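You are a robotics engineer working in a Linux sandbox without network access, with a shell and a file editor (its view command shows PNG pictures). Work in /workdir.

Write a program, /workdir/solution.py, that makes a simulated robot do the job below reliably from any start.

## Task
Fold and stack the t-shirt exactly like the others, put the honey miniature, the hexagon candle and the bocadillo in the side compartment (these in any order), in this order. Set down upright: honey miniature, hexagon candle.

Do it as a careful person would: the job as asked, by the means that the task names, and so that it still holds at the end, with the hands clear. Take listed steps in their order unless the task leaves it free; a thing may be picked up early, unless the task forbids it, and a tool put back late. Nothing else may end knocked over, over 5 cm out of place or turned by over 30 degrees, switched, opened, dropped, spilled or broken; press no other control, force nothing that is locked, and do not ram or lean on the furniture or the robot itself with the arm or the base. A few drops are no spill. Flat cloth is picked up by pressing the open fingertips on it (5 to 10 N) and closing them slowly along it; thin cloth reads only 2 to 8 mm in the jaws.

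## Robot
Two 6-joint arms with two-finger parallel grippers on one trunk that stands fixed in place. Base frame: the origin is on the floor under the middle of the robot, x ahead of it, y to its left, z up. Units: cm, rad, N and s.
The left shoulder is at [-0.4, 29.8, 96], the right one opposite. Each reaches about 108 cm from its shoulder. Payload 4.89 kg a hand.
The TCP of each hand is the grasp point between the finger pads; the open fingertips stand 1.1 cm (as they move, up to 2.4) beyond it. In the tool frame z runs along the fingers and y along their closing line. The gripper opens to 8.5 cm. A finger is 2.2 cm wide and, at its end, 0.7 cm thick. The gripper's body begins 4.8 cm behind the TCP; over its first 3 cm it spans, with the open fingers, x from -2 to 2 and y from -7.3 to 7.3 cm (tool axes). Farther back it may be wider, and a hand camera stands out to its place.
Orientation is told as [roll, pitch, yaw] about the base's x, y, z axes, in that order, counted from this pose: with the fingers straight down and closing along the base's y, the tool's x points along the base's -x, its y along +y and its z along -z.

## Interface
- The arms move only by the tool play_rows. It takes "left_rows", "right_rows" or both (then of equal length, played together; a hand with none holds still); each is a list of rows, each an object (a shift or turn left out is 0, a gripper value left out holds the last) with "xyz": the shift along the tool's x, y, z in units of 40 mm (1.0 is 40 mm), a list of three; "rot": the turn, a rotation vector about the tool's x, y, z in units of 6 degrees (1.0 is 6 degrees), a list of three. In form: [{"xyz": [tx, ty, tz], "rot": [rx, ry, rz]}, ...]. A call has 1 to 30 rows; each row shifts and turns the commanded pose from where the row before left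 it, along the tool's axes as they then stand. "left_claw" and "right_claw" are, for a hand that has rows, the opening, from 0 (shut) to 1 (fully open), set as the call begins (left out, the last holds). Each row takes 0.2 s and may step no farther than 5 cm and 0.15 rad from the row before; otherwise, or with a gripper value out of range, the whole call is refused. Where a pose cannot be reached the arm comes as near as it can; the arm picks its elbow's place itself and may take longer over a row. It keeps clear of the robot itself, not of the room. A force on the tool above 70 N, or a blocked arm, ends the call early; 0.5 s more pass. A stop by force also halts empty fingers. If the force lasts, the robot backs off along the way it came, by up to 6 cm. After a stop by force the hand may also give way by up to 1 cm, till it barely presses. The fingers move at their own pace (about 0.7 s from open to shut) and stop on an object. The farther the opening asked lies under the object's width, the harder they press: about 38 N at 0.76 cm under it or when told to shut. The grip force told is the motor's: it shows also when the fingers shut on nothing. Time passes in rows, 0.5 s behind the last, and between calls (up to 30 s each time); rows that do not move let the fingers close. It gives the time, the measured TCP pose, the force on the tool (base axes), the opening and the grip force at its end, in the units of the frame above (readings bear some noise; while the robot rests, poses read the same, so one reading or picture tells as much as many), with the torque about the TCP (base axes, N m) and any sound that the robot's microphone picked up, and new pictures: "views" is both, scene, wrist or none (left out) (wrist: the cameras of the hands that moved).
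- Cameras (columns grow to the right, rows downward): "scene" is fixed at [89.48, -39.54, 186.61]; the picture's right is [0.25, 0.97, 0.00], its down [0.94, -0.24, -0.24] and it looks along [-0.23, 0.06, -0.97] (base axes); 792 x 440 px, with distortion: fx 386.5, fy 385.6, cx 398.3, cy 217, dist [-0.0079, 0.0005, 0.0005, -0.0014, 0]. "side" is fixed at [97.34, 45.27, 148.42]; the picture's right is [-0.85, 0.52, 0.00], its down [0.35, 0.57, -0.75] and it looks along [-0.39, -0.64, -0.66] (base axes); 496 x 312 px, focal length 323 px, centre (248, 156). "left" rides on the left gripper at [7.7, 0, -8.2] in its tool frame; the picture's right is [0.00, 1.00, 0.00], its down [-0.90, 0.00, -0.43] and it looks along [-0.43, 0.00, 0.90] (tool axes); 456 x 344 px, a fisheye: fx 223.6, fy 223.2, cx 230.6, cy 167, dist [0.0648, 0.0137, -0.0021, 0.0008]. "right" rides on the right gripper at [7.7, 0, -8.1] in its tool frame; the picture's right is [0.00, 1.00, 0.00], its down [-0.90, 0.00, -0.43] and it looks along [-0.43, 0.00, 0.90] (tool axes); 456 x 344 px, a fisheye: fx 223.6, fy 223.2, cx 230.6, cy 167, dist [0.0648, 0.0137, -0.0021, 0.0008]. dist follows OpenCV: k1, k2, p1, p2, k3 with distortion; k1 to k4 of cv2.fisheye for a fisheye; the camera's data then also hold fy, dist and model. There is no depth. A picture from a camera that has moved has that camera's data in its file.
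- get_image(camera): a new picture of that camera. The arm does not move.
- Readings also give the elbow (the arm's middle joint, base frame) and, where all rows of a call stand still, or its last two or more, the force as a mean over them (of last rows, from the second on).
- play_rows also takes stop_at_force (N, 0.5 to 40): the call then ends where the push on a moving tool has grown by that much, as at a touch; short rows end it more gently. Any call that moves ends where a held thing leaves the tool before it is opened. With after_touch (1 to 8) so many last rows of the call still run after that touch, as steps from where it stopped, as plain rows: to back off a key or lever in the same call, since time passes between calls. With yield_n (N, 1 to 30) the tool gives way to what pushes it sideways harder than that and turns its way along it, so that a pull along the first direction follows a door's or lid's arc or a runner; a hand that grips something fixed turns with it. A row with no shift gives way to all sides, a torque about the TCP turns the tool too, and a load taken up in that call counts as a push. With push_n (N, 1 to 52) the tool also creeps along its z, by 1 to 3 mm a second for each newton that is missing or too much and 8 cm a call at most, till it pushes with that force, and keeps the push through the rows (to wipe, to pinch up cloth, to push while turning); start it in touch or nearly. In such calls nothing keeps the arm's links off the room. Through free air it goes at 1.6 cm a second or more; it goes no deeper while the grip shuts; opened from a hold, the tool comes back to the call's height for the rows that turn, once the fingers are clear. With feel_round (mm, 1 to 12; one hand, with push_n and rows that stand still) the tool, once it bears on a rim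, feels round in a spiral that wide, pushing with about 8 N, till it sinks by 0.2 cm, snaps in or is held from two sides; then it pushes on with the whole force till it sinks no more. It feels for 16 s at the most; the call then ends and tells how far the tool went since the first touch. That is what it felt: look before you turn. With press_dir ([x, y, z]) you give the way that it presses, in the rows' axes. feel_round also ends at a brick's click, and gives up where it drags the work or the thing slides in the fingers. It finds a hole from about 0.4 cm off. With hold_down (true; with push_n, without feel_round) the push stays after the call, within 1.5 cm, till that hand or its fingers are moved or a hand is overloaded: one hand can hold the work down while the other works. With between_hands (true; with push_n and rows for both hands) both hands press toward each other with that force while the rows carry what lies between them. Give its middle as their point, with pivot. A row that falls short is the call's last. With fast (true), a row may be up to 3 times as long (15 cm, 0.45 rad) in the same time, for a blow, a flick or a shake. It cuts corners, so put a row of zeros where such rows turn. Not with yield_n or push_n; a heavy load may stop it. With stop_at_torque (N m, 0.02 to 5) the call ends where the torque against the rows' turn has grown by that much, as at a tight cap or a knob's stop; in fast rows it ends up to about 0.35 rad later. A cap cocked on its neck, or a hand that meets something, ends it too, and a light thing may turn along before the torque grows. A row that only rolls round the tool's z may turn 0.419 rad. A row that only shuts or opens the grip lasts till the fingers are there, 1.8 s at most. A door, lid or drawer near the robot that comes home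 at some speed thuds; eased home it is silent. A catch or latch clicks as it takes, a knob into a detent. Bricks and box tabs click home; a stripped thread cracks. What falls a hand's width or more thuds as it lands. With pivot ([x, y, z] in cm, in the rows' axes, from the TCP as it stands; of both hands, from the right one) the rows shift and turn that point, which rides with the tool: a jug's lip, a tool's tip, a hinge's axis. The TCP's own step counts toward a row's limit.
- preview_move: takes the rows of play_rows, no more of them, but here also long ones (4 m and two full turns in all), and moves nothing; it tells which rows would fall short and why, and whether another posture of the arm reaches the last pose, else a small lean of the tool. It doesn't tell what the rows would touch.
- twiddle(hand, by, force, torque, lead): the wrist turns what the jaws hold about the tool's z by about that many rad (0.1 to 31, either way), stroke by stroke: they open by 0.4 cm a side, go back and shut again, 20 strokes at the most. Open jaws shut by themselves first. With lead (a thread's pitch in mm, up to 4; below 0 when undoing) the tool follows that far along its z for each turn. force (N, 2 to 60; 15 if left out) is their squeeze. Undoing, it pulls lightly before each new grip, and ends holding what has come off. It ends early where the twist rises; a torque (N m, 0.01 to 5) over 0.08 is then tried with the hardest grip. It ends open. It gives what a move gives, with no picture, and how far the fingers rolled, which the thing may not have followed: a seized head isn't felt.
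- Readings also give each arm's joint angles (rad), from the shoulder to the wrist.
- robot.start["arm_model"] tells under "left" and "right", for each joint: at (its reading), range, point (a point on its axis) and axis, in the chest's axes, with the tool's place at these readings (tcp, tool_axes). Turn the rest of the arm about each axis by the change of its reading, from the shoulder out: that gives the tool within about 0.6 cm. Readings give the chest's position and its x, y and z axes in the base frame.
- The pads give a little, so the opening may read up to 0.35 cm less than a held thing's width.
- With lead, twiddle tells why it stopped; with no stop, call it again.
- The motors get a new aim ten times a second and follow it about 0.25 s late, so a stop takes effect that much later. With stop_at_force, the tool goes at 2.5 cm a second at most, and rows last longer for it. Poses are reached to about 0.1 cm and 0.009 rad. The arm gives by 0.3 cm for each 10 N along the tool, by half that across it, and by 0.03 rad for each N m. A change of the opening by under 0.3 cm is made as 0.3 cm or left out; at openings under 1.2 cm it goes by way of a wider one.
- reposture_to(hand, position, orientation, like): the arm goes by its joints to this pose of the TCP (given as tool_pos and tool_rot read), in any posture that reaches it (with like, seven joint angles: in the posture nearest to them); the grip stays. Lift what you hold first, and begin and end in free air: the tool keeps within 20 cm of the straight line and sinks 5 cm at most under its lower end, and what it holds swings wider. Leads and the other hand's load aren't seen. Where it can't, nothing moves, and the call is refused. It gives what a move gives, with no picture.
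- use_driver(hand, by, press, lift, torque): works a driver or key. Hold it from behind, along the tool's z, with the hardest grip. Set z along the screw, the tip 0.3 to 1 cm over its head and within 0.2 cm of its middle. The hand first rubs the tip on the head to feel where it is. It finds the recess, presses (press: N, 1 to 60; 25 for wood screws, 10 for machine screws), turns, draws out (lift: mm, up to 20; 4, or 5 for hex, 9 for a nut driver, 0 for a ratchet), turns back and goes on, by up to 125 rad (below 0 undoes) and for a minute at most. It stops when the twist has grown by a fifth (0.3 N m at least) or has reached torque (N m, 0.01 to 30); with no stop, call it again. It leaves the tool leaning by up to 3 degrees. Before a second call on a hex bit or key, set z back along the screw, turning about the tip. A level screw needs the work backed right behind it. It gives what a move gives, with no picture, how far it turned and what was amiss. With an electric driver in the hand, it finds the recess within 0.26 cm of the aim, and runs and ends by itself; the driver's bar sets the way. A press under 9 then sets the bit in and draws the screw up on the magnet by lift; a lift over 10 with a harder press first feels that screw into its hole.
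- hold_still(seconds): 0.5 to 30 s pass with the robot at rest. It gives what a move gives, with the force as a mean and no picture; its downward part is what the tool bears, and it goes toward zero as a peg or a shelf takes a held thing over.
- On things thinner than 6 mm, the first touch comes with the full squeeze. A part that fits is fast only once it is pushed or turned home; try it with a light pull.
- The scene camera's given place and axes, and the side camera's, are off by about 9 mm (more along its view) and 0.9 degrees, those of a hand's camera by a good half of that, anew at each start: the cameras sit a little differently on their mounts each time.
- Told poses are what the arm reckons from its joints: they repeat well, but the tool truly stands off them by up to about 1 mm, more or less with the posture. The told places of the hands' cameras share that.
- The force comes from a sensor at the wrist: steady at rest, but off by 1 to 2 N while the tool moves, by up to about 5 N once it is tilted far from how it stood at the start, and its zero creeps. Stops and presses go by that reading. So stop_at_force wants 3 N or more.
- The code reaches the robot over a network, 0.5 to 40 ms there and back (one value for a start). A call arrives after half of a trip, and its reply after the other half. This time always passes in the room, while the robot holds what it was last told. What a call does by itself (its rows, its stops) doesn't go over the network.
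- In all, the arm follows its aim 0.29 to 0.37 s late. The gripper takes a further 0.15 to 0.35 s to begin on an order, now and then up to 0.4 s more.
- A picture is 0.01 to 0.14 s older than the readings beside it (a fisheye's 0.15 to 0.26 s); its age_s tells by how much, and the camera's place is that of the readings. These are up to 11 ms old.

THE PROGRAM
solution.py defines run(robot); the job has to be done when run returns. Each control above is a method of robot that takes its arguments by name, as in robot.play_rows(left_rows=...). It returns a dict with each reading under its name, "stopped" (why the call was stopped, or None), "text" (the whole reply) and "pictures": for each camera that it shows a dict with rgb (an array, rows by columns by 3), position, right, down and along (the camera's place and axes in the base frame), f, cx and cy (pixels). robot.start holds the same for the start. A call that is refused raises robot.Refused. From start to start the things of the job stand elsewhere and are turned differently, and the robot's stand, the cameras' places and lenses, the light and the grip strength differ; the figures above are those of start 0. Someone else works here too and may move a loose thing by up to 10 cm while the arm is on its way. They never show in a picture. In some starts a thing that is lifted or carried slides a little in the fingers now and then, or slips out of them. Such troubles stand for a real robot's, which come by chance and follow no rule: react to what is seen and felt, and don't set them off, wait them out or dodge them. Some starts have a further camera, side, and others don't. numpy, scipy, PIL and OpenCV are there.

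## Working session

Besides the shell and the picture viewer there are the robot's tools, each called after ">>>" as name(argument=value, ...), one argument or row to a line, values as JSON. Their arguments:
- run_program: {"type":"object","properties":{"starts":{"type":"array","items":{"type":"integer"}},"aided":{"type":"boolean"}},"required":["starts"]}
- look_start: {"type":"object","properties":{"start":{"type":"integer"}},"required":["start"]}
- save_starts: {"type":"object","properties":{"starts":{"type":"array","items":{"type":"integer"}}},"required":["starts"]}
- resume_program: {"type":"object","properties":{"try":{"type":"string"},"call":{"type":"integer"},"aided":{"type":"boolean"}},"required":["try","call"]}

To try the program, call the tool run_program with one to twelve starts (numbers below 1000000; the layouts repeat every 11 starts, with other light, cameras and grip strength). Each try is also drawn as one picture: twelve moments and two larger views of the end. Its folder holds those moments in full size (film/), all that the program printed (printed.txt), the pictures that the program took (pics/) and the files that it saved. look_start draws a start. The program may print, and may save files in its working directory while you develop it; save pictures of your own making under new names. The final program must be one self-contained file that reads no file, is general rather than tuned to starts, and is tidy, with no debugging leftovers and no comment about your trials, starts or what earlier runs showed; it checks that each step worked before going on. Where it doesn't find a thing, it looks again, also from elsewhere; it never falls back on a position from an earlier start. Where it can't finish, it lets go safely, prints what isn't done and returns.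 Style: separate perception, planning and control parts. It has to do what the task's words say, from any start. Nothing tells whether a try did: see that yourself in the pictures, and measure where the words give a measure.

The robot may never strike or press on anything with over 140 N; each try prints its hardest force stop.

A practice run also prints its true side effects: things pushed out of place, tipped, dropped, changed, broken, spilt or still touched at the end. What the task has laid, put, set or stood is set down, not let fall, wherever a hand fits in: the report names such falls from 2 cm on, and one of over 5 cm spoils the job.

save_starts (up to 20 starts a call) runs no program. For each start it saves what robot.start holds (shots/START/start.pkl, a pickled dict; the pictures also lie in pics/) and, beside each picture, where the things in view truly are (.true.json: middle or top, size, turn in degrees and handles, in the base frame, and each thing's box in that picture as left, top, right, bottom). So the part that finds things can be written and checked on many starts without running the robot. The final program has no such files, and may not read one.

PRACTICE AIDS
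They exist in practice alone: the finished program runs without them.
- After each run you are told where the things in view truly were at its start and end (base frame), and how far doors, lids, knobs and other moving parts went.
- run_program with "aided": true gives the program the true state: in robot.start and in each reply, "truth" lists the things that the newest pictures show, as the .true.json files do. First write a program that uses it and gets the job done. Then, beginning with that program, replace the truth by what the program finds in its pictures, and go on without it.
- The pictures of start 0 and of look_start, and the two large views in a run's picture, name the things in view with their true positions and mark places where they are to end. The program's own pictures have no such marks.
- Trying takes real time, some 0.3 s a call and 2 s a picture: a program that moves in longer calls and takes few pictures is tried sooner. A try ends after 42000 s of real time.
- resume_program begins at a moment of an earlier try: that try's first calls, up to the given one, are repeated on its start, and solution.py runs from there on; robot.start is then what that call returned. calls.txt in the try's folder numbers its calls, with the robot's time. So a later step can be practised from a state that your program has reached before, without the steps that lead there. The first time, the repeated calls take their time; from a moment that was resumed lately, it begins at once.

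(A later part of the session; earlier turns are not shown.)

```bash
cd /workdir/dev/src; cat 50_shirt_eyes.py 55_gift_eyes.py
```

```text
def spot_loose_cloth(cameras, table, pile):
    """Rough place of the shirt wherever it lies on the table beside the pile, or None."""
    votes = 0
    for camera in cameras:
        view = PlanView(camera, BASE_FRAME, ROOM_BOX, TABLE_Z + 3, 1.0)
        offset = np.linalg.norm(view.grid - camera.position[:2], axis=-1)
        steepness = np.cos(np.arctan2(offset, camera.position[2] - TABLE_Z))
        votes = votes + view.opened(view.yellowness > CLOTH_YELLOW, 3) * steepness ** 3
    free = (outside(table, view.grid) < 8) & (outside(pile(PILE_BOX), view.grid) > 5)
    votes = view.blur(votes * free, 5)
    return view.grid.reshape(-1, 2)[votes.argmax()] if votes.max() > 0.15 else None


def covered(cameras, frame, extent, z):
    """Where all pictures agree that cloth covers the level z: a view of that level, and the mask."""
    cloth, seen = True, False
    for camera in cameras:
        view = PlanView(camera, frame, (-extent, extent, -extent, extent), z, 0.25)
        hidden = ndimage.binary_dilation(~view.seen, view.disc(1.5)) | (view.warmth < 0.25)
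        plain = cloth_mask(view)
        cloth = cloth & (plain | hidden | (view.brightness > GLARE))
        seen = seen | plain
    return view, cloth & seen


def cloth_footprint(cameras, near, pile):
    """Outline of the loose cloth on the table near a place, or None."""
    view, cloth = covered(cameras, Frame(near, np.pi / 2), 42, TABLE_Z + 0.4)
    places = view.frame(view.grid)
    blobs = view.blobs(view.opened(cloth & (outside(pile(PILE_BOX), places) > 2), 0.6), 60)
    if not blobs:
        return None
    blob = min(blobs, key=lambda b: np.linalg.norm(view.grid[b], axis=1).min())
    return Footprint(places[blob].mean(0), places[blob & ~ndimage.binary_erosion(blob)])


def hanging_cloth(cameras, grip):
    """Points of the shirt that hangs from a grip: what looks like cloth from every side."""
    cell = 0.4
    across, heights = np.arange(-16, 16, cell), np.arange(-10, 30, cell)
    points = np.r_[grip[:2], CATCH_Z] + np.stack(np.meshgrid(across, across, heights, indexing="ij"), -1)
    solid = np.ones(points.shape[:3], bool)
    for camera in cameras:
        red, green, blue = np.moveaxis(camera.colours(), -1, 0)
        level = camera.rgb[..., :2].min(-1)
        cloth = (2 * green - red - blue > 0.25) & ((green - red < 0.03) | (level > 140)) | (level > 190)    # lit cloth washes out
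        cloth = ndimage.binary_closing(ndimage.binary_opening(cloth, np.ones((3, 3))), np.ones((3, 3)))
        pixels = camera.project(points[solid])
        solid[solid] = ndimage.map_coordinates(cloth.astype(np.uint8), pixels.T[::-1], order=0) > 0
    labels, count = ndimage.label(solid, np.ones((3, 3, 3)))
    if count == 0:
        return None
    cloth = points[labels == np.bincount(labels[solid]).argmax()]
    return cloth if len(cloth) * cell ** 3 > 8 else None


def lowest_point(cloth, grip):
    """The lowest tip of hanging cloth. From a sleeve's very end the other sleeve hangs as low as the hem, but nearer."""
    if grip[2] - cloth[:, 2].min() > 46:
        cloth = cloth[np.linalg.norm((cloth - cloth[(cloth[:, 2] - 0.2 * cloth[:, 0]).argmin()])[:, :2], axis=1) < 5]
    bottom = cloth[cloth[:, 2] < cloth[:, 2].min() + 0.9]
    lowest = bottom[bottom[:, 2] < bottom[:, 2].min() + 0.1]
    seed = lowest[np.linalg.norm(lowest - np.median(lowest, 0), axis=1).argmin()]
    return np.r_[bottom[np.linalg.norm(bottom - seed, axis=1) < 2.5, :2].mean(0), seed[2]]


def fit_collar(camera, expected, pile):
    """Frame of a shirt laid out near the expected one, by its shoulder line; its misfit; and whether it lies face up."""
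    view = PlanView(camera, expected.moved(y=42), (-36, 36, -36, 24), TABLE_Z + 0.3, 0.2)
    cloth = view.opened(cloth_mask(view), 0.4)
    gap = view.signed_distance(cloth)
    xs = np.r_[np.arange(-17, 17.1, 1.0), np.arange(-7, 7.1, 1.0)]
    edge = np.c_[xs, top_edge(xs) - 42]
    body = np.array([(x, y) for x in (-12, -6, 0, 6, 12) for y in (-5, -11)] + [(0, -17)])

    def cost(placements):
        return (np.minimum(np.abs(view.sample(gap, placed(edge, placements))), 1.5).mean(1)
                + np.clip(view.sample(gap, placed(body, placements)) + 1, 0, 3).mean(1))

    best, misfit = best_placement(cost, (0, 0, 0), (12, 12, 0.64), (0.8, 0.8, 0.08))
    shirt, places = view.frame.moved(*best).moved(y=-42), view.frame(view.grid)
    chest = (shirt if misfit < GOOD_COLLAR else expected)((0, CHEST_Y))
    near = (np.linalg.norm(places - chest, axis=-1) < 11) & (outside(pile(PILE_BOX), places) > 0)
    logo = find_logo(view, cloth & near)
    return shirt, misfit, logo is not None and distance(view.frame(logo), chest) < 7


def judge_fold(cameras, pile, top):
    """By how much the folded shirt differs from the pile in its edges, its size and the place of its logo."""
    view, cloth = covered(cameras, pile, 24, top + 1)
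    blobs = view.blobs(view.opened(cloth, 0.5), 200)
    logos = [logo for logo in (logo_point(camera, pile(LOGO_AT), top + 2.5) for camera in cameras) if logo is not None]
    if not blobs or not logos:
        return np.full(3, np.inf)
    points = view.grid[blobs[0]]
    return np.array([(np.abs(points) - PILE_HALF).max(), (np.ptp(points, axis=0) - 2 * np.array(PILE_HALF)).max(),
                     distance(np.mean(logos, 0), pile(LOGO_AT))])


def glints(view):
    """Where a view is nearly white, as the label and the highlights on the side of the jar are."""
    return (view.brightness > 5.3) & (view.warmth < 0.6)


def gift_sightings(camera, sign):
    """Places of small yellow (sign +1) or red (-1) patches that stand out against wood or slate."""
    z = TABLE_Z + 4 + sign
    extent = 0.85 * (camera.position[2] - z)
    view = PlanView(camera, Frame(camera.position, np.pi / 2), (-extent, extent, -extent, extent), z, 0.25)
    mask = view.yellowness > 0.3 if sign > 0 else view.yellowness < -0.15
    mask = view.closed(mask | glints(view) & (view.signed_distance(mask) < 1.3), 0.5)
    return [view.frame(view.grid[blob].mean(0))
            for blob in view.blobs(view.opened(ndimage.binary_fill_holes(mask), 0.9), 5)
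            if blob.sum() * view.cell ** 2 < 45
            and np.median(view.yellowness[np.abs(view.signed_distance(blob) - 1.1) < 0.4]) > -0.12]


def spot_gifts(cameras, table, pile):
    """Rough places of the gifts. Each must show in two pictures, since the lamp's glare hides some and feigns others."""
    spots = []
    for sign in (1, -1):
        groups = []
        for place in (place for camera in cameras for place in gift_sightings(camera, sign)):
            if outside(table, place) < -1 and outside(pile(PILE_BOX), place) > 2.5:
                group = next((group for group in groups if distance(np.mean(group, 0), place) < 2.8), None)
                if group is None:
                    groups.append([place])
                else:
                    group.append(place)
        spots += [Spot(sign, np.mean(group, 0)) for group in sorted(groups, key=len, reverse=True) if len(group) > 1]
    return spots


def fit_gift(camera, sign, near, ground):
    """The gift that best fits the outline seen from straight above a place, on ground of a given height."""
    fits = []
    for kind in GIFT_KINDS + (FALLEN,):
        if kind.sign != sign:
            continue
        view = PlanView(camera, Frame(near, np.pi / 2), (-8, 8, -8, 8), ground + kind.height, 0.1)
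        colour = np.clip(sign * (view.yellowness - 0.12), 0, 0.4)
        if kind is FALLEN:
            colour = np.maximum(colour, 0.3 * glints(view))
        points, normals = along_outline(kind.outline, 0.3)

        def cost(placements):
            inner, outer = (view.sample(colour, placed(points + normals * d, placements)) for d in (-0.22, 0.22))
            return -(inner - outer).mean(1) / 0.4

        best, score = best_placement(cost, (0, 0, 0), (3, 3, kind.symmetry / 2), (0.25, 0.25, 0.13))
        fits.append(Gift(kind, view.frame(best[:2]), best[2], kind.favour - score))
    return max(fits, key=lambda gift: gift.score)


def top_heading(cameras, gift, ground):
    """Which way the top of a fallen gift points: a lid is greener than honey, and a wick is a thin pale or dark line."""
    evidence = 0.0
    for camera, end in product(cameras, (1, -1)):
        view = PlanView(camera, Frame(gift.place, gift.angle), (-2, 2.01, -4, 4.01), ground + 2.0, 0.1)
        across, along = np.moveaxis(view.grid, -1, 0)
        blue = ndimage.uniform_filter1d(view.brightness - view.warmth - view.greenness / 2, 4, 1)
        against_sides = np.array([blue - np.roll(blue, cells, 0) for cells in (4, -4)])
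        line = np.maximum(against_sides.min(0), -against_sides.max(0))
        wick = line[(np.abs(across) < 0.45) & (np.abs(end * along - 3.0) < 0.35)].max()
        lid = view.greenness[(np.abs(across) < 1.3) & (np.abs(end * along - 2.2) < 0.35)].mean()
        evidence += end * (wick + 6 * lid)
    return gift.angle + np.pi * (evidence < 0)
```

```bash
cd /workdir/dev/src; cat 60_planning.py 70_control.py
```

```text
# ======================================================================================
# Planning
# ======================================================================================

def radial(hand, xy):
    """Heading from an arm's base to a place."""
    return azimuth(np.asarray(xy)[:2] - ARM_BASE[hand][:2])


def radius(hand, points):
    return np.linalg.norm(np.asarray(points)[..., :2] - ARM_BASE[hand][:2], axis=-1)


def natural_yaw(hand, xy, yaw, period=2 * np.pi):
    """Of the yaws that serve equally well, the one that twists the wrist least."""
    return radial(hand, xy) + wrap(yaw - radial(hand, xy), period)


def arm_state(hand, p):
    """The reach that an arm has to spare at a pose, and its wrist's roll."""
    position, axes = tcp_of(p)
    wrist = position - 24.2 * axes[:, 2] - ARM_BASE[hand]
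    plane = azimuth(wrist) + SIDE[hand] * np.arcsin(13.3 / max(np.hypot(*wrist[:2]), 14))
    normal = np.r_[heading(plane + np.pi / 2), 0]
    out = unit(np.cross(axes[:, 2], normal))
    spare = 81.6 - np.linalg.norm(wrist - 10 * out + SIDE[hand] * 13.3 * normal)
    return spare, np.arctan2(axes[:, 1] @ out, -axes[:, 0] @ out)


def within_reach(hand, p):
    """The same place of the fingertips, with as much more outward lean and as much less twist as the arm needs."""
    if arm_state(hand, p)[0] < 0.7:
        outward = np.r_[0, 0, 0, 0, heading(radial(hand, p))]
        low, high = 0.0, max(0.0, 1.15 + (p[2] - 96) / 100 - p[4:] @ outward[4:])
        for _ in range(9):
            middle = (low + high) / 2
            low, high = (low, middle) if arm_state(hand, p + outward * middle)[0] >= 0.7 else (middle, high)
        p = p + outward * high
    twist = p[3] - radial(hand, p)
    roll = wrap(arm_state(hand, p)[1] + twist) - twist
    return p + np.r_[0, 0, 0, roll - np.clip(roll, -2.95, 2.95), 0, 0]


def pinch_pose(hand, xy, z, yaw, width, lean=0.0, play=1.3):
    """Both open fingertips on a surface at height z, as near to the wished yaw and lean as the arm can."""
    options = [(turn, tilt) for turn in np.arange(-play, play + 0.01, 0.1) for tilt in np.arange(-0.8, 0.81, 0.1)]
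    for turn, tilt in sorted(options, key=lambda o: o[0] ** 2 + 2 * (o[1] - lean) ** 2):
        lift = 1.1 * abs(np.sin(tilt)) - finger_retreat(width) * np.cos(tilt)
        p = pose(xy, z + lift, natural_yaw(hand, xy, yaw + turn), tilt)
        spare, roll = arm_state(hand, p)
        if spare > 1 and abs(roll) < 2.8 and arm_state(hand, p + 4 * UP)[0] > 1:
            return p
    return None


def camera_pose(hand, xy, z, turn=0.0, back=0.0, side=0.0, lean=0.0):
    """Fingertips at height z with the camera `back` short of straight above a place; from afar it leans to see it."""
    yaw = radial(hand, xy) + turn
    tips = Frame(xy, yaw)((side, CAMERA_MOUNT[0] - back))
    outward, excess = heading(radial(hand, tips)), radius(hand, tips) - np.clip(radius(hand, tips), 36, 98)
    p = pose(tips - excess * outward, z, yaw, lean)
    p[4:] += outward * np.arctan2(max(excess, 0), z - TABLE_Z + 6)
    return p


def hang_pose(hand, length):
    xy = (68, SIDE[hand] * 20)
    return pose(xy, CATCH_Z + length, -SIDE[hand] * 0.3, 1.25, radial(hand, xy))


def side_view(hand, top, turn, away):
    """A pose from which a hand sees the lower end of the shirt that hangs from `top`."""
    yaw = 1.1 * radial(hand, top) + SIDE[hand] * turn
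    return pose(top[:2] + (2, 0) - away * heading(yaw), CATCH_Z + 0.5, yaw, 1.05)


def cloth_hold(hand, point, lean):
    """A pose for holding one end of a line of cloth between the hands."""
    return pose(point, point[2], radial(hand, point) - SIDE[hand] * 0.5, lean)


def swing(aims, middle, across, span, slopes, leans):
    """Ways that turn the slack line between the hands about its middle, which travels to a new place."""
    start, ways = (aims["left"][:3] + aims["right"][:3]) / 2, []
    for share, slope, lean in zip(np.linspace(0, 1, len(slopes) + 1)[1:], slopes, leans):
        half = span / 2 * np.r_[across * np.cos(slope), np.sin(slope)]
        ways.append({hand: cloth_hold(hand, start + (middle - start) * share + SIDE[hand] * half, lean) for hand in HANDS})
    return ways


def trajectory(aims, ways, pace):
    """For each hand that the ways name, its poses row by row. The hands pass each way together."""
    hands = [hand for hand in HANDS if any(hand in way for way in ways)]
    poses, times, last = {hand: [aims[hand]] for hand in hands}, [0.0], dict(aims)
    for way in ways:
        change = {hand: way.get(hand, last[hand]) - last[hand] for hand in hands}
        parts = 1 + int(max(np.linalg.norm(c * [1, 1, 1, 10, 10, 10]) for c in change.values()) / 3)
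        for share in np.arange(1, parts + 1) / parts:
            rows = 1e-6
            for hand in hands:
                poses[hand].append(within_reach(hand, last[hand] + change[hand] * share))
                step = poses[hand][-1] - poses[hand][-2]
                turn = abs(step[3]) + np.linalg.norm(step[4:])
                rows = max(rows, (np.linalg.norm(step[:3]) + TIP * np.linalg.norm(step[4:])) / pace.step, turn / pace.turn)
            times.append(times[-1] + rows)
        last.update(way)
    ticks = np.linspace(0, times[-1], int(np.ceil(times[-1])) + 1)
    window = np.ones(int(np.ceil(pace.smooth)))
    window[[0, -1]] -= (len(window) - pace.smooth) / 2

    def rounded(values):
        padded = np.pad(np.interp(ticks, times, values), len(window) - 1, "edge")
        return np.convolve(padded, window / window.sum(), "valid")[1:]

    return {hand: np.apply_along_axis(rounded, 0, np.array(poses[hand])) for hand in hands}


def rows_along(start, poses):
    """The rows of play_rows that lead from a pose through others."""
    rows, (position, axes) = [], tcp_of(start)
    for next_position, next_axes in map(tcp_of, poses):
        rows.append({"xyz": (axes.T @ (next_position - position) / 4).tolist(),
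                     "rot": (Rotation.from_matrix(axes.T @ next_axes).as_rotvec() / np.radians(6)).tolist()})
        position, axes = next_position, next_axes
    return rows


def crowding(*margins):
    """A cost that grows steeply as any margin runs out; margins are summed over their last axis."""
    return sum(np.exp(-np.clip(margin, -30, 30) / 1.5).sum(-1) for margin in margins)


def placements(xs, ys, headings):
    return np.stack(np.meshgrid(xs, ys, np.radians(headings) - np.pi / 2), -1).reshape(-1, 3)


def seen_from(trials, points):
    """Points of the room in the axes of each of the placements."""
    offsets = np.asarray(points)[None] - trials[:, None, :2]
    cos, sin = np.cos(trials[:, 2:]), np.sin(trials[:, 2:])
    return np.stack([cos * offsets[..., 0] + sin * offsets[..., 1], cos * offsets[..., 1] - sin * offsets[..., 0]], -1)


class LaySites:
    """Places to lay the shirt out: its shoulders on bare table and within reach, its sweep clear of the gifts."""

    COLLAR = np.array([0.0, 41.0])
    SHOULDERS = [(-SHOULDER_X, 39.5), (SHOULDER_X, 39.5)]
    NECK = [(-7, 42), (0, 43), (7, 42)]
    CHEST = [(-20, 33), (-10, 33), (0, 33), (10, 33), (-3, 24), (10, 24)]
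    BODY = [(15, 2), (24, 32), (-24, 32), (0, 14), (-15, 25)]
    SWEEP = np.array([(15, 2), (26, 33), (17.4, 42.7), (7.4, 47.2), (-3, 46.8), (-15, 40), (-25, 32)]) - COLLAR

    def __init__(self, table, gifts, drift):
        lying = Frame(-self.COLLAR, np.pi / 2).moved(*drift)
        trials = placements(np.arange(25, 105.0), np.arange(-80, 60.0), np.arange(180, 269, 4))
        cost = 0.3 * (trials[:, 2] - np.radians(135)) ** 2
        for hand, shoulder, farthest in zip(("right", "left"), lying(self.SHOULDERS), (104, 108)):
            hold = DIAGONAL[hand] - self.COLLAR
            begin = hold + (LAY_RUN + 1) * heading(np.pi / 2 - HANG_SKEW)
            radii = radius(hand, placed(np.array([shoulder, hold, begin]), trials))
            cost += crowding((100, farthest, 110) - radii, radii[:, 2:] - 30)
        trials, cost = trials[cost < 3], cost[cost < 3]
        for points, margin in ((self.SHOULDERS, 3), (self.NECK, 0), (self.BODY, -5)):
            cost += crowding(-outside(table, placed(lying(points), trials)) - margin)
        if len(gifts):
            cost += crowding(outside(self.SWEEP, seen_from(trials, gifts)) - 4.2)
        best = np.argsort(cost)[:18000:3]
        self.trials, self.cost = trials[best], cost[best]
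        self.points = placed(lying(self.SHOULDERS + self.NECK + self.CHEST), self.trials)

    def beside(self, hamper):
        """The frame in which to lay the shirt at the best site beside the hamper, and that site's cost."""
        gaps = (np.abs(hamper.local(self.points)) - np.array(HAMPER_SIZE) / 2).max(-1)
        cost = self.cost + crowding(gaps[:, :5] - (5.5, 5.5, 1, 1, 1)) + 0.15 * (gaps[:, 5:] < 0).sum(1)
        x, y, turn = self.trials[cost.argmin()]
        return Frame((x, y), turn + np.pi / 2).moved(*-self.COLLAR), float(cost.min())


def pile_margin(hampers):
    """Reach to spare for folding on the pile, for each placement of the hamper."""
    left, *right = np.moveaxis(placed(np.array([(-17.2, -8.6), (5.3, 4.0), (-26, -12)]), hampers), 1, 0)
    return np.c_[107 - radius("left", left), (93, 98) - radius("right", right).T]


def as_placement(frame):
    return np.r_[frame.origin, frame.angle - np.pi / 2]


def hamper_route(start, goal, gifts):
    """Frames through which to slide the hamper so that it keeps clear of the gifts."""
    a, b = as_placement(start), as_placement(goal)
    b[2] = a[2] + wrap(b[2] - a[2])
    shares = np.linspace(0, 1, 12)[:, None]

    def path(via):
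        return np.vstack([a + (via - a) * shares, via + (b - via) * shares[1:]])

    def cost(via):
        length = distance(a, via) + distance(via, b) + 10 * (abs(via[2] - a[2]) + abs(b[2] - via[2]))
        return length / 20 + (crowding(outside(HAMPER_BOX, seen_from(path(via), gifts)).min(0) - 6) if len(gifts) else 0)

    detours = np.stack(np.meshgrid(np.arange(-15, 16, 3), np.arange(-15, 16, 3), (-0.3, 0, 0.3)), -1).reshape(-1, 3)
    return [Frame(p[:2], p[2] + np.pi / 2) for p in path(min((a + b) / 2 + detours, key=cost))]


def working_place(hamper, table, gifts, sites):
    """Where the hamper has to stand for both hands to fold on its pile, with room beside it to lay the shirt out."""
    here = as_placement(hamper)
    trials = placements(np.arange(45, 100, 2.5), np.arange(-30, 40, 2.5), np.arange(185, 236, 10))
    cost = crowding(pile_margin(trials), -outside(table, trials[:, None, :2]) - 11)
    cost += 0.03 * np.maximum(outside(table, placed(HAMPER_BOX, trials)), 0).sum(1)
    cost += 0.7 + np.linalg.norm(trials[:, :2] - here[:2], axis=1) / 150 + np.abs(wrap(trials[:, 2] - here[2])) / 4
    if len(gifts):
        cost += crowding(outside(HAMPER_BOX, seen_from(trials, gifts)) - 5.5)
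    options = [(crowding(pile_margin(here[None]))[0], hamper)]
    options += [(cost[i], Frame(trials[i, :2], trials[i, 2] + np.pi / 2)) for i in np.argsort(cost)[:500]]
    return min(options, key=lambda option: option[0] + sites.beside(option[1])[1])[1]


def protruding_grip(footprint):
    """The point of a heap's outline that stands out most from the outline to either side."""
    offsets, angles = footprint.outline - footprint.middle, np.radians(np.arange(0, 360, 5))
    ahead, left, right = ((offsets @ heading(angles + turn)).max(0) for turn in (0, 0.87, -0.87))
    outward = heading(angles[(2 * ahead - left - right).argmax()])
    return Grip(footprint.outline[(offsets @ outward).argmax()] - 1.2 * outward, -outward)


def sleeve_grip(footprint):
    """A dropped shirt's sleeves end at opposite ends of the heap; the one across from its point lays it face up."""
    across = protruding_grip(footprint).inward
    outward = heading(azimuth(across) - 0.4)
    tip = footprint.outline[(footprint.outline @ outward).argmax()]
    return Grip(Frame(tip, azimuth(outward))((0.2, -1.0)), -across, True)


def middle_grip(footprint):
    return Grip(footprint.middle, protruding_grip(footprint).inward)


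def flap_grip(footprint, outward, hamper):
    """For the left hand, the corner of a shirt that lies farthest to one side of its stretched diagonal; or None."""
    places = footprint.outline - 1.5 * outward
    places = places[(outside(hamper(HAMPER_BOX), places) > 3.5) & (radius("left", places) < 107)]
    return Grip(places[(places @ outward).argmax()], -outward, hand="left") if len(places) else None


def loose_pinch(grip, hamper):
    """The hand and the pose for a grip; none if it is out of reach or a wall of the hamper could get between the jaws."""
    gap = outside(hamper(HAMPER_BOX), grip.place)
    if gap > 3.2 or gap < -2.2 and hamper.local(grip.place)[0] < DIVIDER_X - 3:
        for hand in (grip.hand, OTHER[grip.hand]):
            p = pinch_pose(hand, grip.place, TABLE_Z - 0.1, azimuth(-grip.inward), 4)
            if p is not None:
                return hand, p
    return None, None


def catch_pose(hand, cloth, tip, bite):
    """Level fingers round the lowest tip of the hanging shirt, from the side where least other cloth gets between."""
    low = cloth[cloth[:, 2] < tip[2] + bite + 1.6]
    natural = 1.1 * radial(hand, tip)

    def cost(turn):
        across, ahead = Frame(tip, natural + turn).local(low).T
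        foreign = (np.hypot(across, ahead) > 2.5) & (np.abs(across) < 5) & (ahead < 3.2)
        return 0.05 * foreign.sum() + abs(turn + SIDE[hand] * 0.4)

    yaw = natural + min(np.arange(-0.6, 0.51, 0.1) * SIDE[hand], key=cost)
    return pose(tip[:2] + 2.2 * heading(yaw), tip[2] + bite, yaw, np.pi / 2)


def shoulder_pinches(shirt, hamper):
    """For each hand, how far from the middle it pinches the shoulder line and its pose there; None if one can't."""
    pinches, width = {}, SHOULDER_JAWS
    for hand in HANDS:
        for clearance, x in product((2.8, 1.9), SHOULDER_X + np.array([0, -0.5, 0.5, -1, 1, -1.5, 1.5, -2, 2, -2.5, -3])):
            place = shirt((SIDE[hand] * x, top_edge(x) - SHOULDER_BITE + width / 2))
            if outside(hamper(HAMPER_BOX), place - shirt.y * width / 2) > clearance:
                p = pinch_pose(hand, place, TABLE_Z - 0.05, azimuth(-SIDE[hand] * shirt.x), width, 0.1)
                if p is not None:
                    pinches[hand] = x, p + np.r_[0, 0, 0.05 * width, 0, -0.1 * shirt.y]
                    break
    return pinches if len(pinches) == 2 else None


def gift_yaw(hand, gift, neighbours, wished):
    """The yaw at which to take a gift: square to its sides, the fingers clear of its neighbours."""
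    def cost(yaw):
        fingers = Frame(gift.place, yaw)([(-4, 0), (4, 0)])
        gaps = [np.linalg.norm(fingers - neighbour, axis=1) - 4 for neighbour in neighbours]
        return crowding(*gaps) + 0.1 * abs(yaw - wished)

    yaws = gift.angle + np.arange(0, np.pi - 0.01, gift.kind.symmetry or np.pi / 12)
    return min((natural_yaw(hand, gift.place, yaw, np.pi) for yaw in yaws), key=cost)


def low_route(start, goal, neighbours, pile):
    """A point through which to carry a gift just above the hamper's rim, past the pile and other gifts; and the cost."""
    vias = (start + goal) / 2 + np.stack(np.meshgrid(np.arange(-30, 31, 1.5), np.arange(-30, 31, 1.5)), -1).reshape(-1, 1, 2)
    shares = np.linspace(0.1, 1, 10)[:, None]
    paths = np.hstack([start + (vias - start) * shares, goal + (vias - goal) * shares])
    gaps = [outside(pile(PILE_BOX), paths) - 6] + [np.linalg.norm(paths - n, axis=-1) - 6 for n in neighbours]
    cost = (np.linalg.norm(vias - start, axis=-1) + np.linalg.norm(vias - goal, axis=-1))[:, 0]
    cost += 8 * crowding(np.min(gaps, -1).T)
    return vias[cost.argmin(), 0], float(cost.min())


def standing_pose(hand, near, lean, table, hamper, obstacles):
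    """A pose over bare table for a hand that leans far back, and so lies low over the stretch ahead of its fingertips."""
    def cost(p):
        swath = p[:2] + np.outer((0, 7, 14, 21), heading(p[3]))
        gaps = np.linalg.norm(swath - np.array(obstacles)[:, None], axis=-1).ravel()
        margins = (gaps - 10, outside(hamper(HAMPER_BOX), swath) - 8, -outside(table, swath[:1]) - 9,
                   np.r_[arm_state(hand, p)[0] - 3, radius(hand, p) - 42])
        return crowding(*margins) + distance(p, near) / 30

    places = [near + offset for offset in product(np.arange(-42, 43, 3), repeat=2) if outside(table, near + offset) < -6]
    return min((pose(place, TABLE_Z + 5.5, radial(hand, place) + turn, lean)
                for place in places for turn in (-1.6, -0.8, 0, 0.8, 1.6)), key=cost)


# ======================================================================================
# Control
# ======================================================================================

class Arms:
    """Moves of the two hands, and what they feel. A way is a dict of poses by hand."""

    def __init__(self, robot):
        self.robot = robot
        self.reading = robot.start
        self.aim = {hand: np.zeros(6) for hand in HANDS}
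        self._take_stock(HANDS)

    def _take_stock(self, hands):
        for hand in hands:
            self.aim[hand] = pose_of(np.array(self.reading[hand + "_tool_pos"]), self.reading[hand + "_tool_rot"],
                                     self.aim[hand][3])

    def width(self, hand):
        return self.reading[hand + "_width"]

    def force(self, hand):
        return np.array(self.reading[hand + "_force"])

    def holds_cloth(self, hand):
        return 0.04 < self.width(hand) < THICKEST_CLOTH

    def span(self):
        return float(np.linalg.norm(self.aim["left"][:3] - self.aim["right"][:3]))

    def _play(self, rows, jaws, **options):
        """One call of rows; False if it ended early."""
        for hand in rows:
            options[hand + "_rows"] = rows[hand]
            if jaws is not None:
                options[hand + "_claw"] = float(np.clip(jaws / OPEN, 0, 1))
        try:
            self.reading = self.robot.play_rows(**options)
            complete = not (self.reading["stopped"] or any(words in self.reading["text"] for words in ("short by", "would meet")))
        except self.robot.Refused:
            self.reading, complete = self.robot.hold_still(seconds=0.5), False
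        if not complete:
            self._take_stock(rows)
        return complete

    def attempt(self, *ways, pace=PLAIN, jaws=None, rest=0, **options):
        """Go through the ways, then keep still for `rest` rows; False if the move ended early."""
        paths = {hand: np.pad(path, ((0, rest), (0, 0)), "edge") for hand, path in trajectory(self.aim, ways, pace).items()}
        if pace.step > 5 or pace.turn > 0.15:
            options["fast"] = True
        for first in range(0, len(next(iter(paths.values()))), 30):
            rows = {hand: rows_along(self.aim[hand], path[first:first + 30]) for hand, path in paths.items()}
            self.aim.update({hand: path[first:first + 30][-1] for hand, path in paths.items()})
            if not self._play(rows, jaws, **options):
                return False
        return True

    def go(self, *ways, **options):
        """Go through the ways; it is a setback if the hands end far from the last of them."""
        if not self.attempt(*ways, **options):
            if any(np.linalg.norm(self.aim[hand][:3] - p[:3]) > 3 for hand, p in ways[-1].items()):
                raise Setback(self.reading["stopped"] or "an arm fell short of its aim")

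    def move(self, hand, *poses, **options):
        self.go(*({hand: p} for p in poses), **options)

    def travel(self, way, rest=0):
        """Bring empty hands to a way, first up and clear of what stands on the table."""
        risen = {hand: self.aim[hand] + UP * max(0, min(p[2], TABLE_Z + 17) - self.aim[hand][2]) for hand, p in way.items()}
        self.attempt(risen, way, pace=BRISK, jaws=OPEN, rest=rest)

    def set_jaws(self, hands, width):
        for _ in range(2):
            if self._play({hand: [{}] for hand in hands}, width):
                break

    def let_go(self, hands, width, back, up):
        """Open just enough, draw the fingers out along themselves, and rise."""
        self.set_jaws(hands, width)
        drawn = {hand: self.aim[hand] - np.r_[tool_axes(self.aim[hand])[:, 2] * back, 0, 0, 0] for hand in hands}
        self.attempt(drawn, {hand: p + UP * up for hand, p in drawn.items()}, pace=Pace(6, 0.14, 1))

    def touch_down(self, hand, depth, force=3):
        """Sink until something bears the hand; False if nothing does."""
        return not self.attempt({hand: self.aim[hand] - UP * depth}, pace=FEELING, stop_at_force=force)

    def _press(self, way, force):
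        free = {hand: self.force(hand)[2] for hand in way}
        self.go(way)
        for _ in range(5):
            lacking = {hand: force - (self.force(hand)[2] - free[hand]) for hand in way}
            if max(lacking.values()) < 1:
                break
            self.go({hand: self.aim[hand] - UP * np.clip((lacking[hand] + 2) * 0.05, 0, 0.3) for hand in way})

    def pinch(self, way, width, force, farther, wanted=None, ease=0.0):
        """Press open fingertips on cloth and shut them, one hand after the other so that neither drags what lies beneath.

        The fingers grow longer as they shut; on a loose pile the hand eases up by as much.
        A hand that gets less than wanted spreads the cloth out again and tries farther in.
        """
        hands, wanted = list(way), wanted or dict.fromkeys(way, FIRM_CLOTH)
        self.go({hand: p + UP * 12 for hand, p in way.items()}, {hand: p + UP * 2 for hand, p in way.items()},
                pace=BRISK, jaws=width)
        for tries_left in (2, 1, 0):
            self._press(way, force)
            for hand in way:
                if ease:
                    self.set_jaws([hand], width / 2)
                    self.go({hand: self.aim[hand] + UP * ease}, jaws=0, rest=4)
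                else:
                    self.set_jaws([hand], 0)
            way = {hand: p + shift(farther[hand]) for hand, p in way.items() if self.width(hand) < wanted[hand]}
            if not way or not tries_left:
                break
            self.set_jaws(way, 1.5)
            if ease:
                self.go({hand: self.aim[hand] - UP * ease for hand in way}, jaws=width, rest=4)
            self.go({hand: self.aim[hand] + UP * 2.5 for hand in way})
            self.go({hand: p + UP * 2 for hand, p in way.items()}, jaws=width, rest=3)
        if not all(self.holds_cloth(hand) for hand in hands):
            self.let_go(hands, 2.5, 0, 10)
            raise Setback("a pinch did not get the cloth alone")

    def carry(self, *ways, **options):
        """Go through the ways with cloth in every hand that moves."""
        self.go(*ways, **options)
        if not all(self.holds_cloth(hand) for hand in ways[-1]):
            raise Setback("the cloth slipped out")

    def stretch(self, most, step, tension):
        """Draw the hands apart until the cloth between them is taut."""
        apart = np.r_[unit(self.aim["left"][:3] - self.aim["right"][:3]), 0, 0, 0]
        slack = self.force("right") - self.force("left")
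        for _ in range(round(most / step)):
            self.carry({hand: self.aim[hand] + apart * SIDE[hand] * step / 2 for hand in HANDS})
            if (self.force("right") - self.force("left") - slack) @ apart[:3] / 2 > tension:
                break

    def grasp(self, hand, width):
        """Close on a rigid thing of about this width, firmly but not hard; False if there is none."""
        for squeeze in (0.45, 0.8, 1.15):
            self.set_jaws([hand], width - squeeze)
            if self.reading[hand + "_grip_force"] > 12:
                return True
        return False
```

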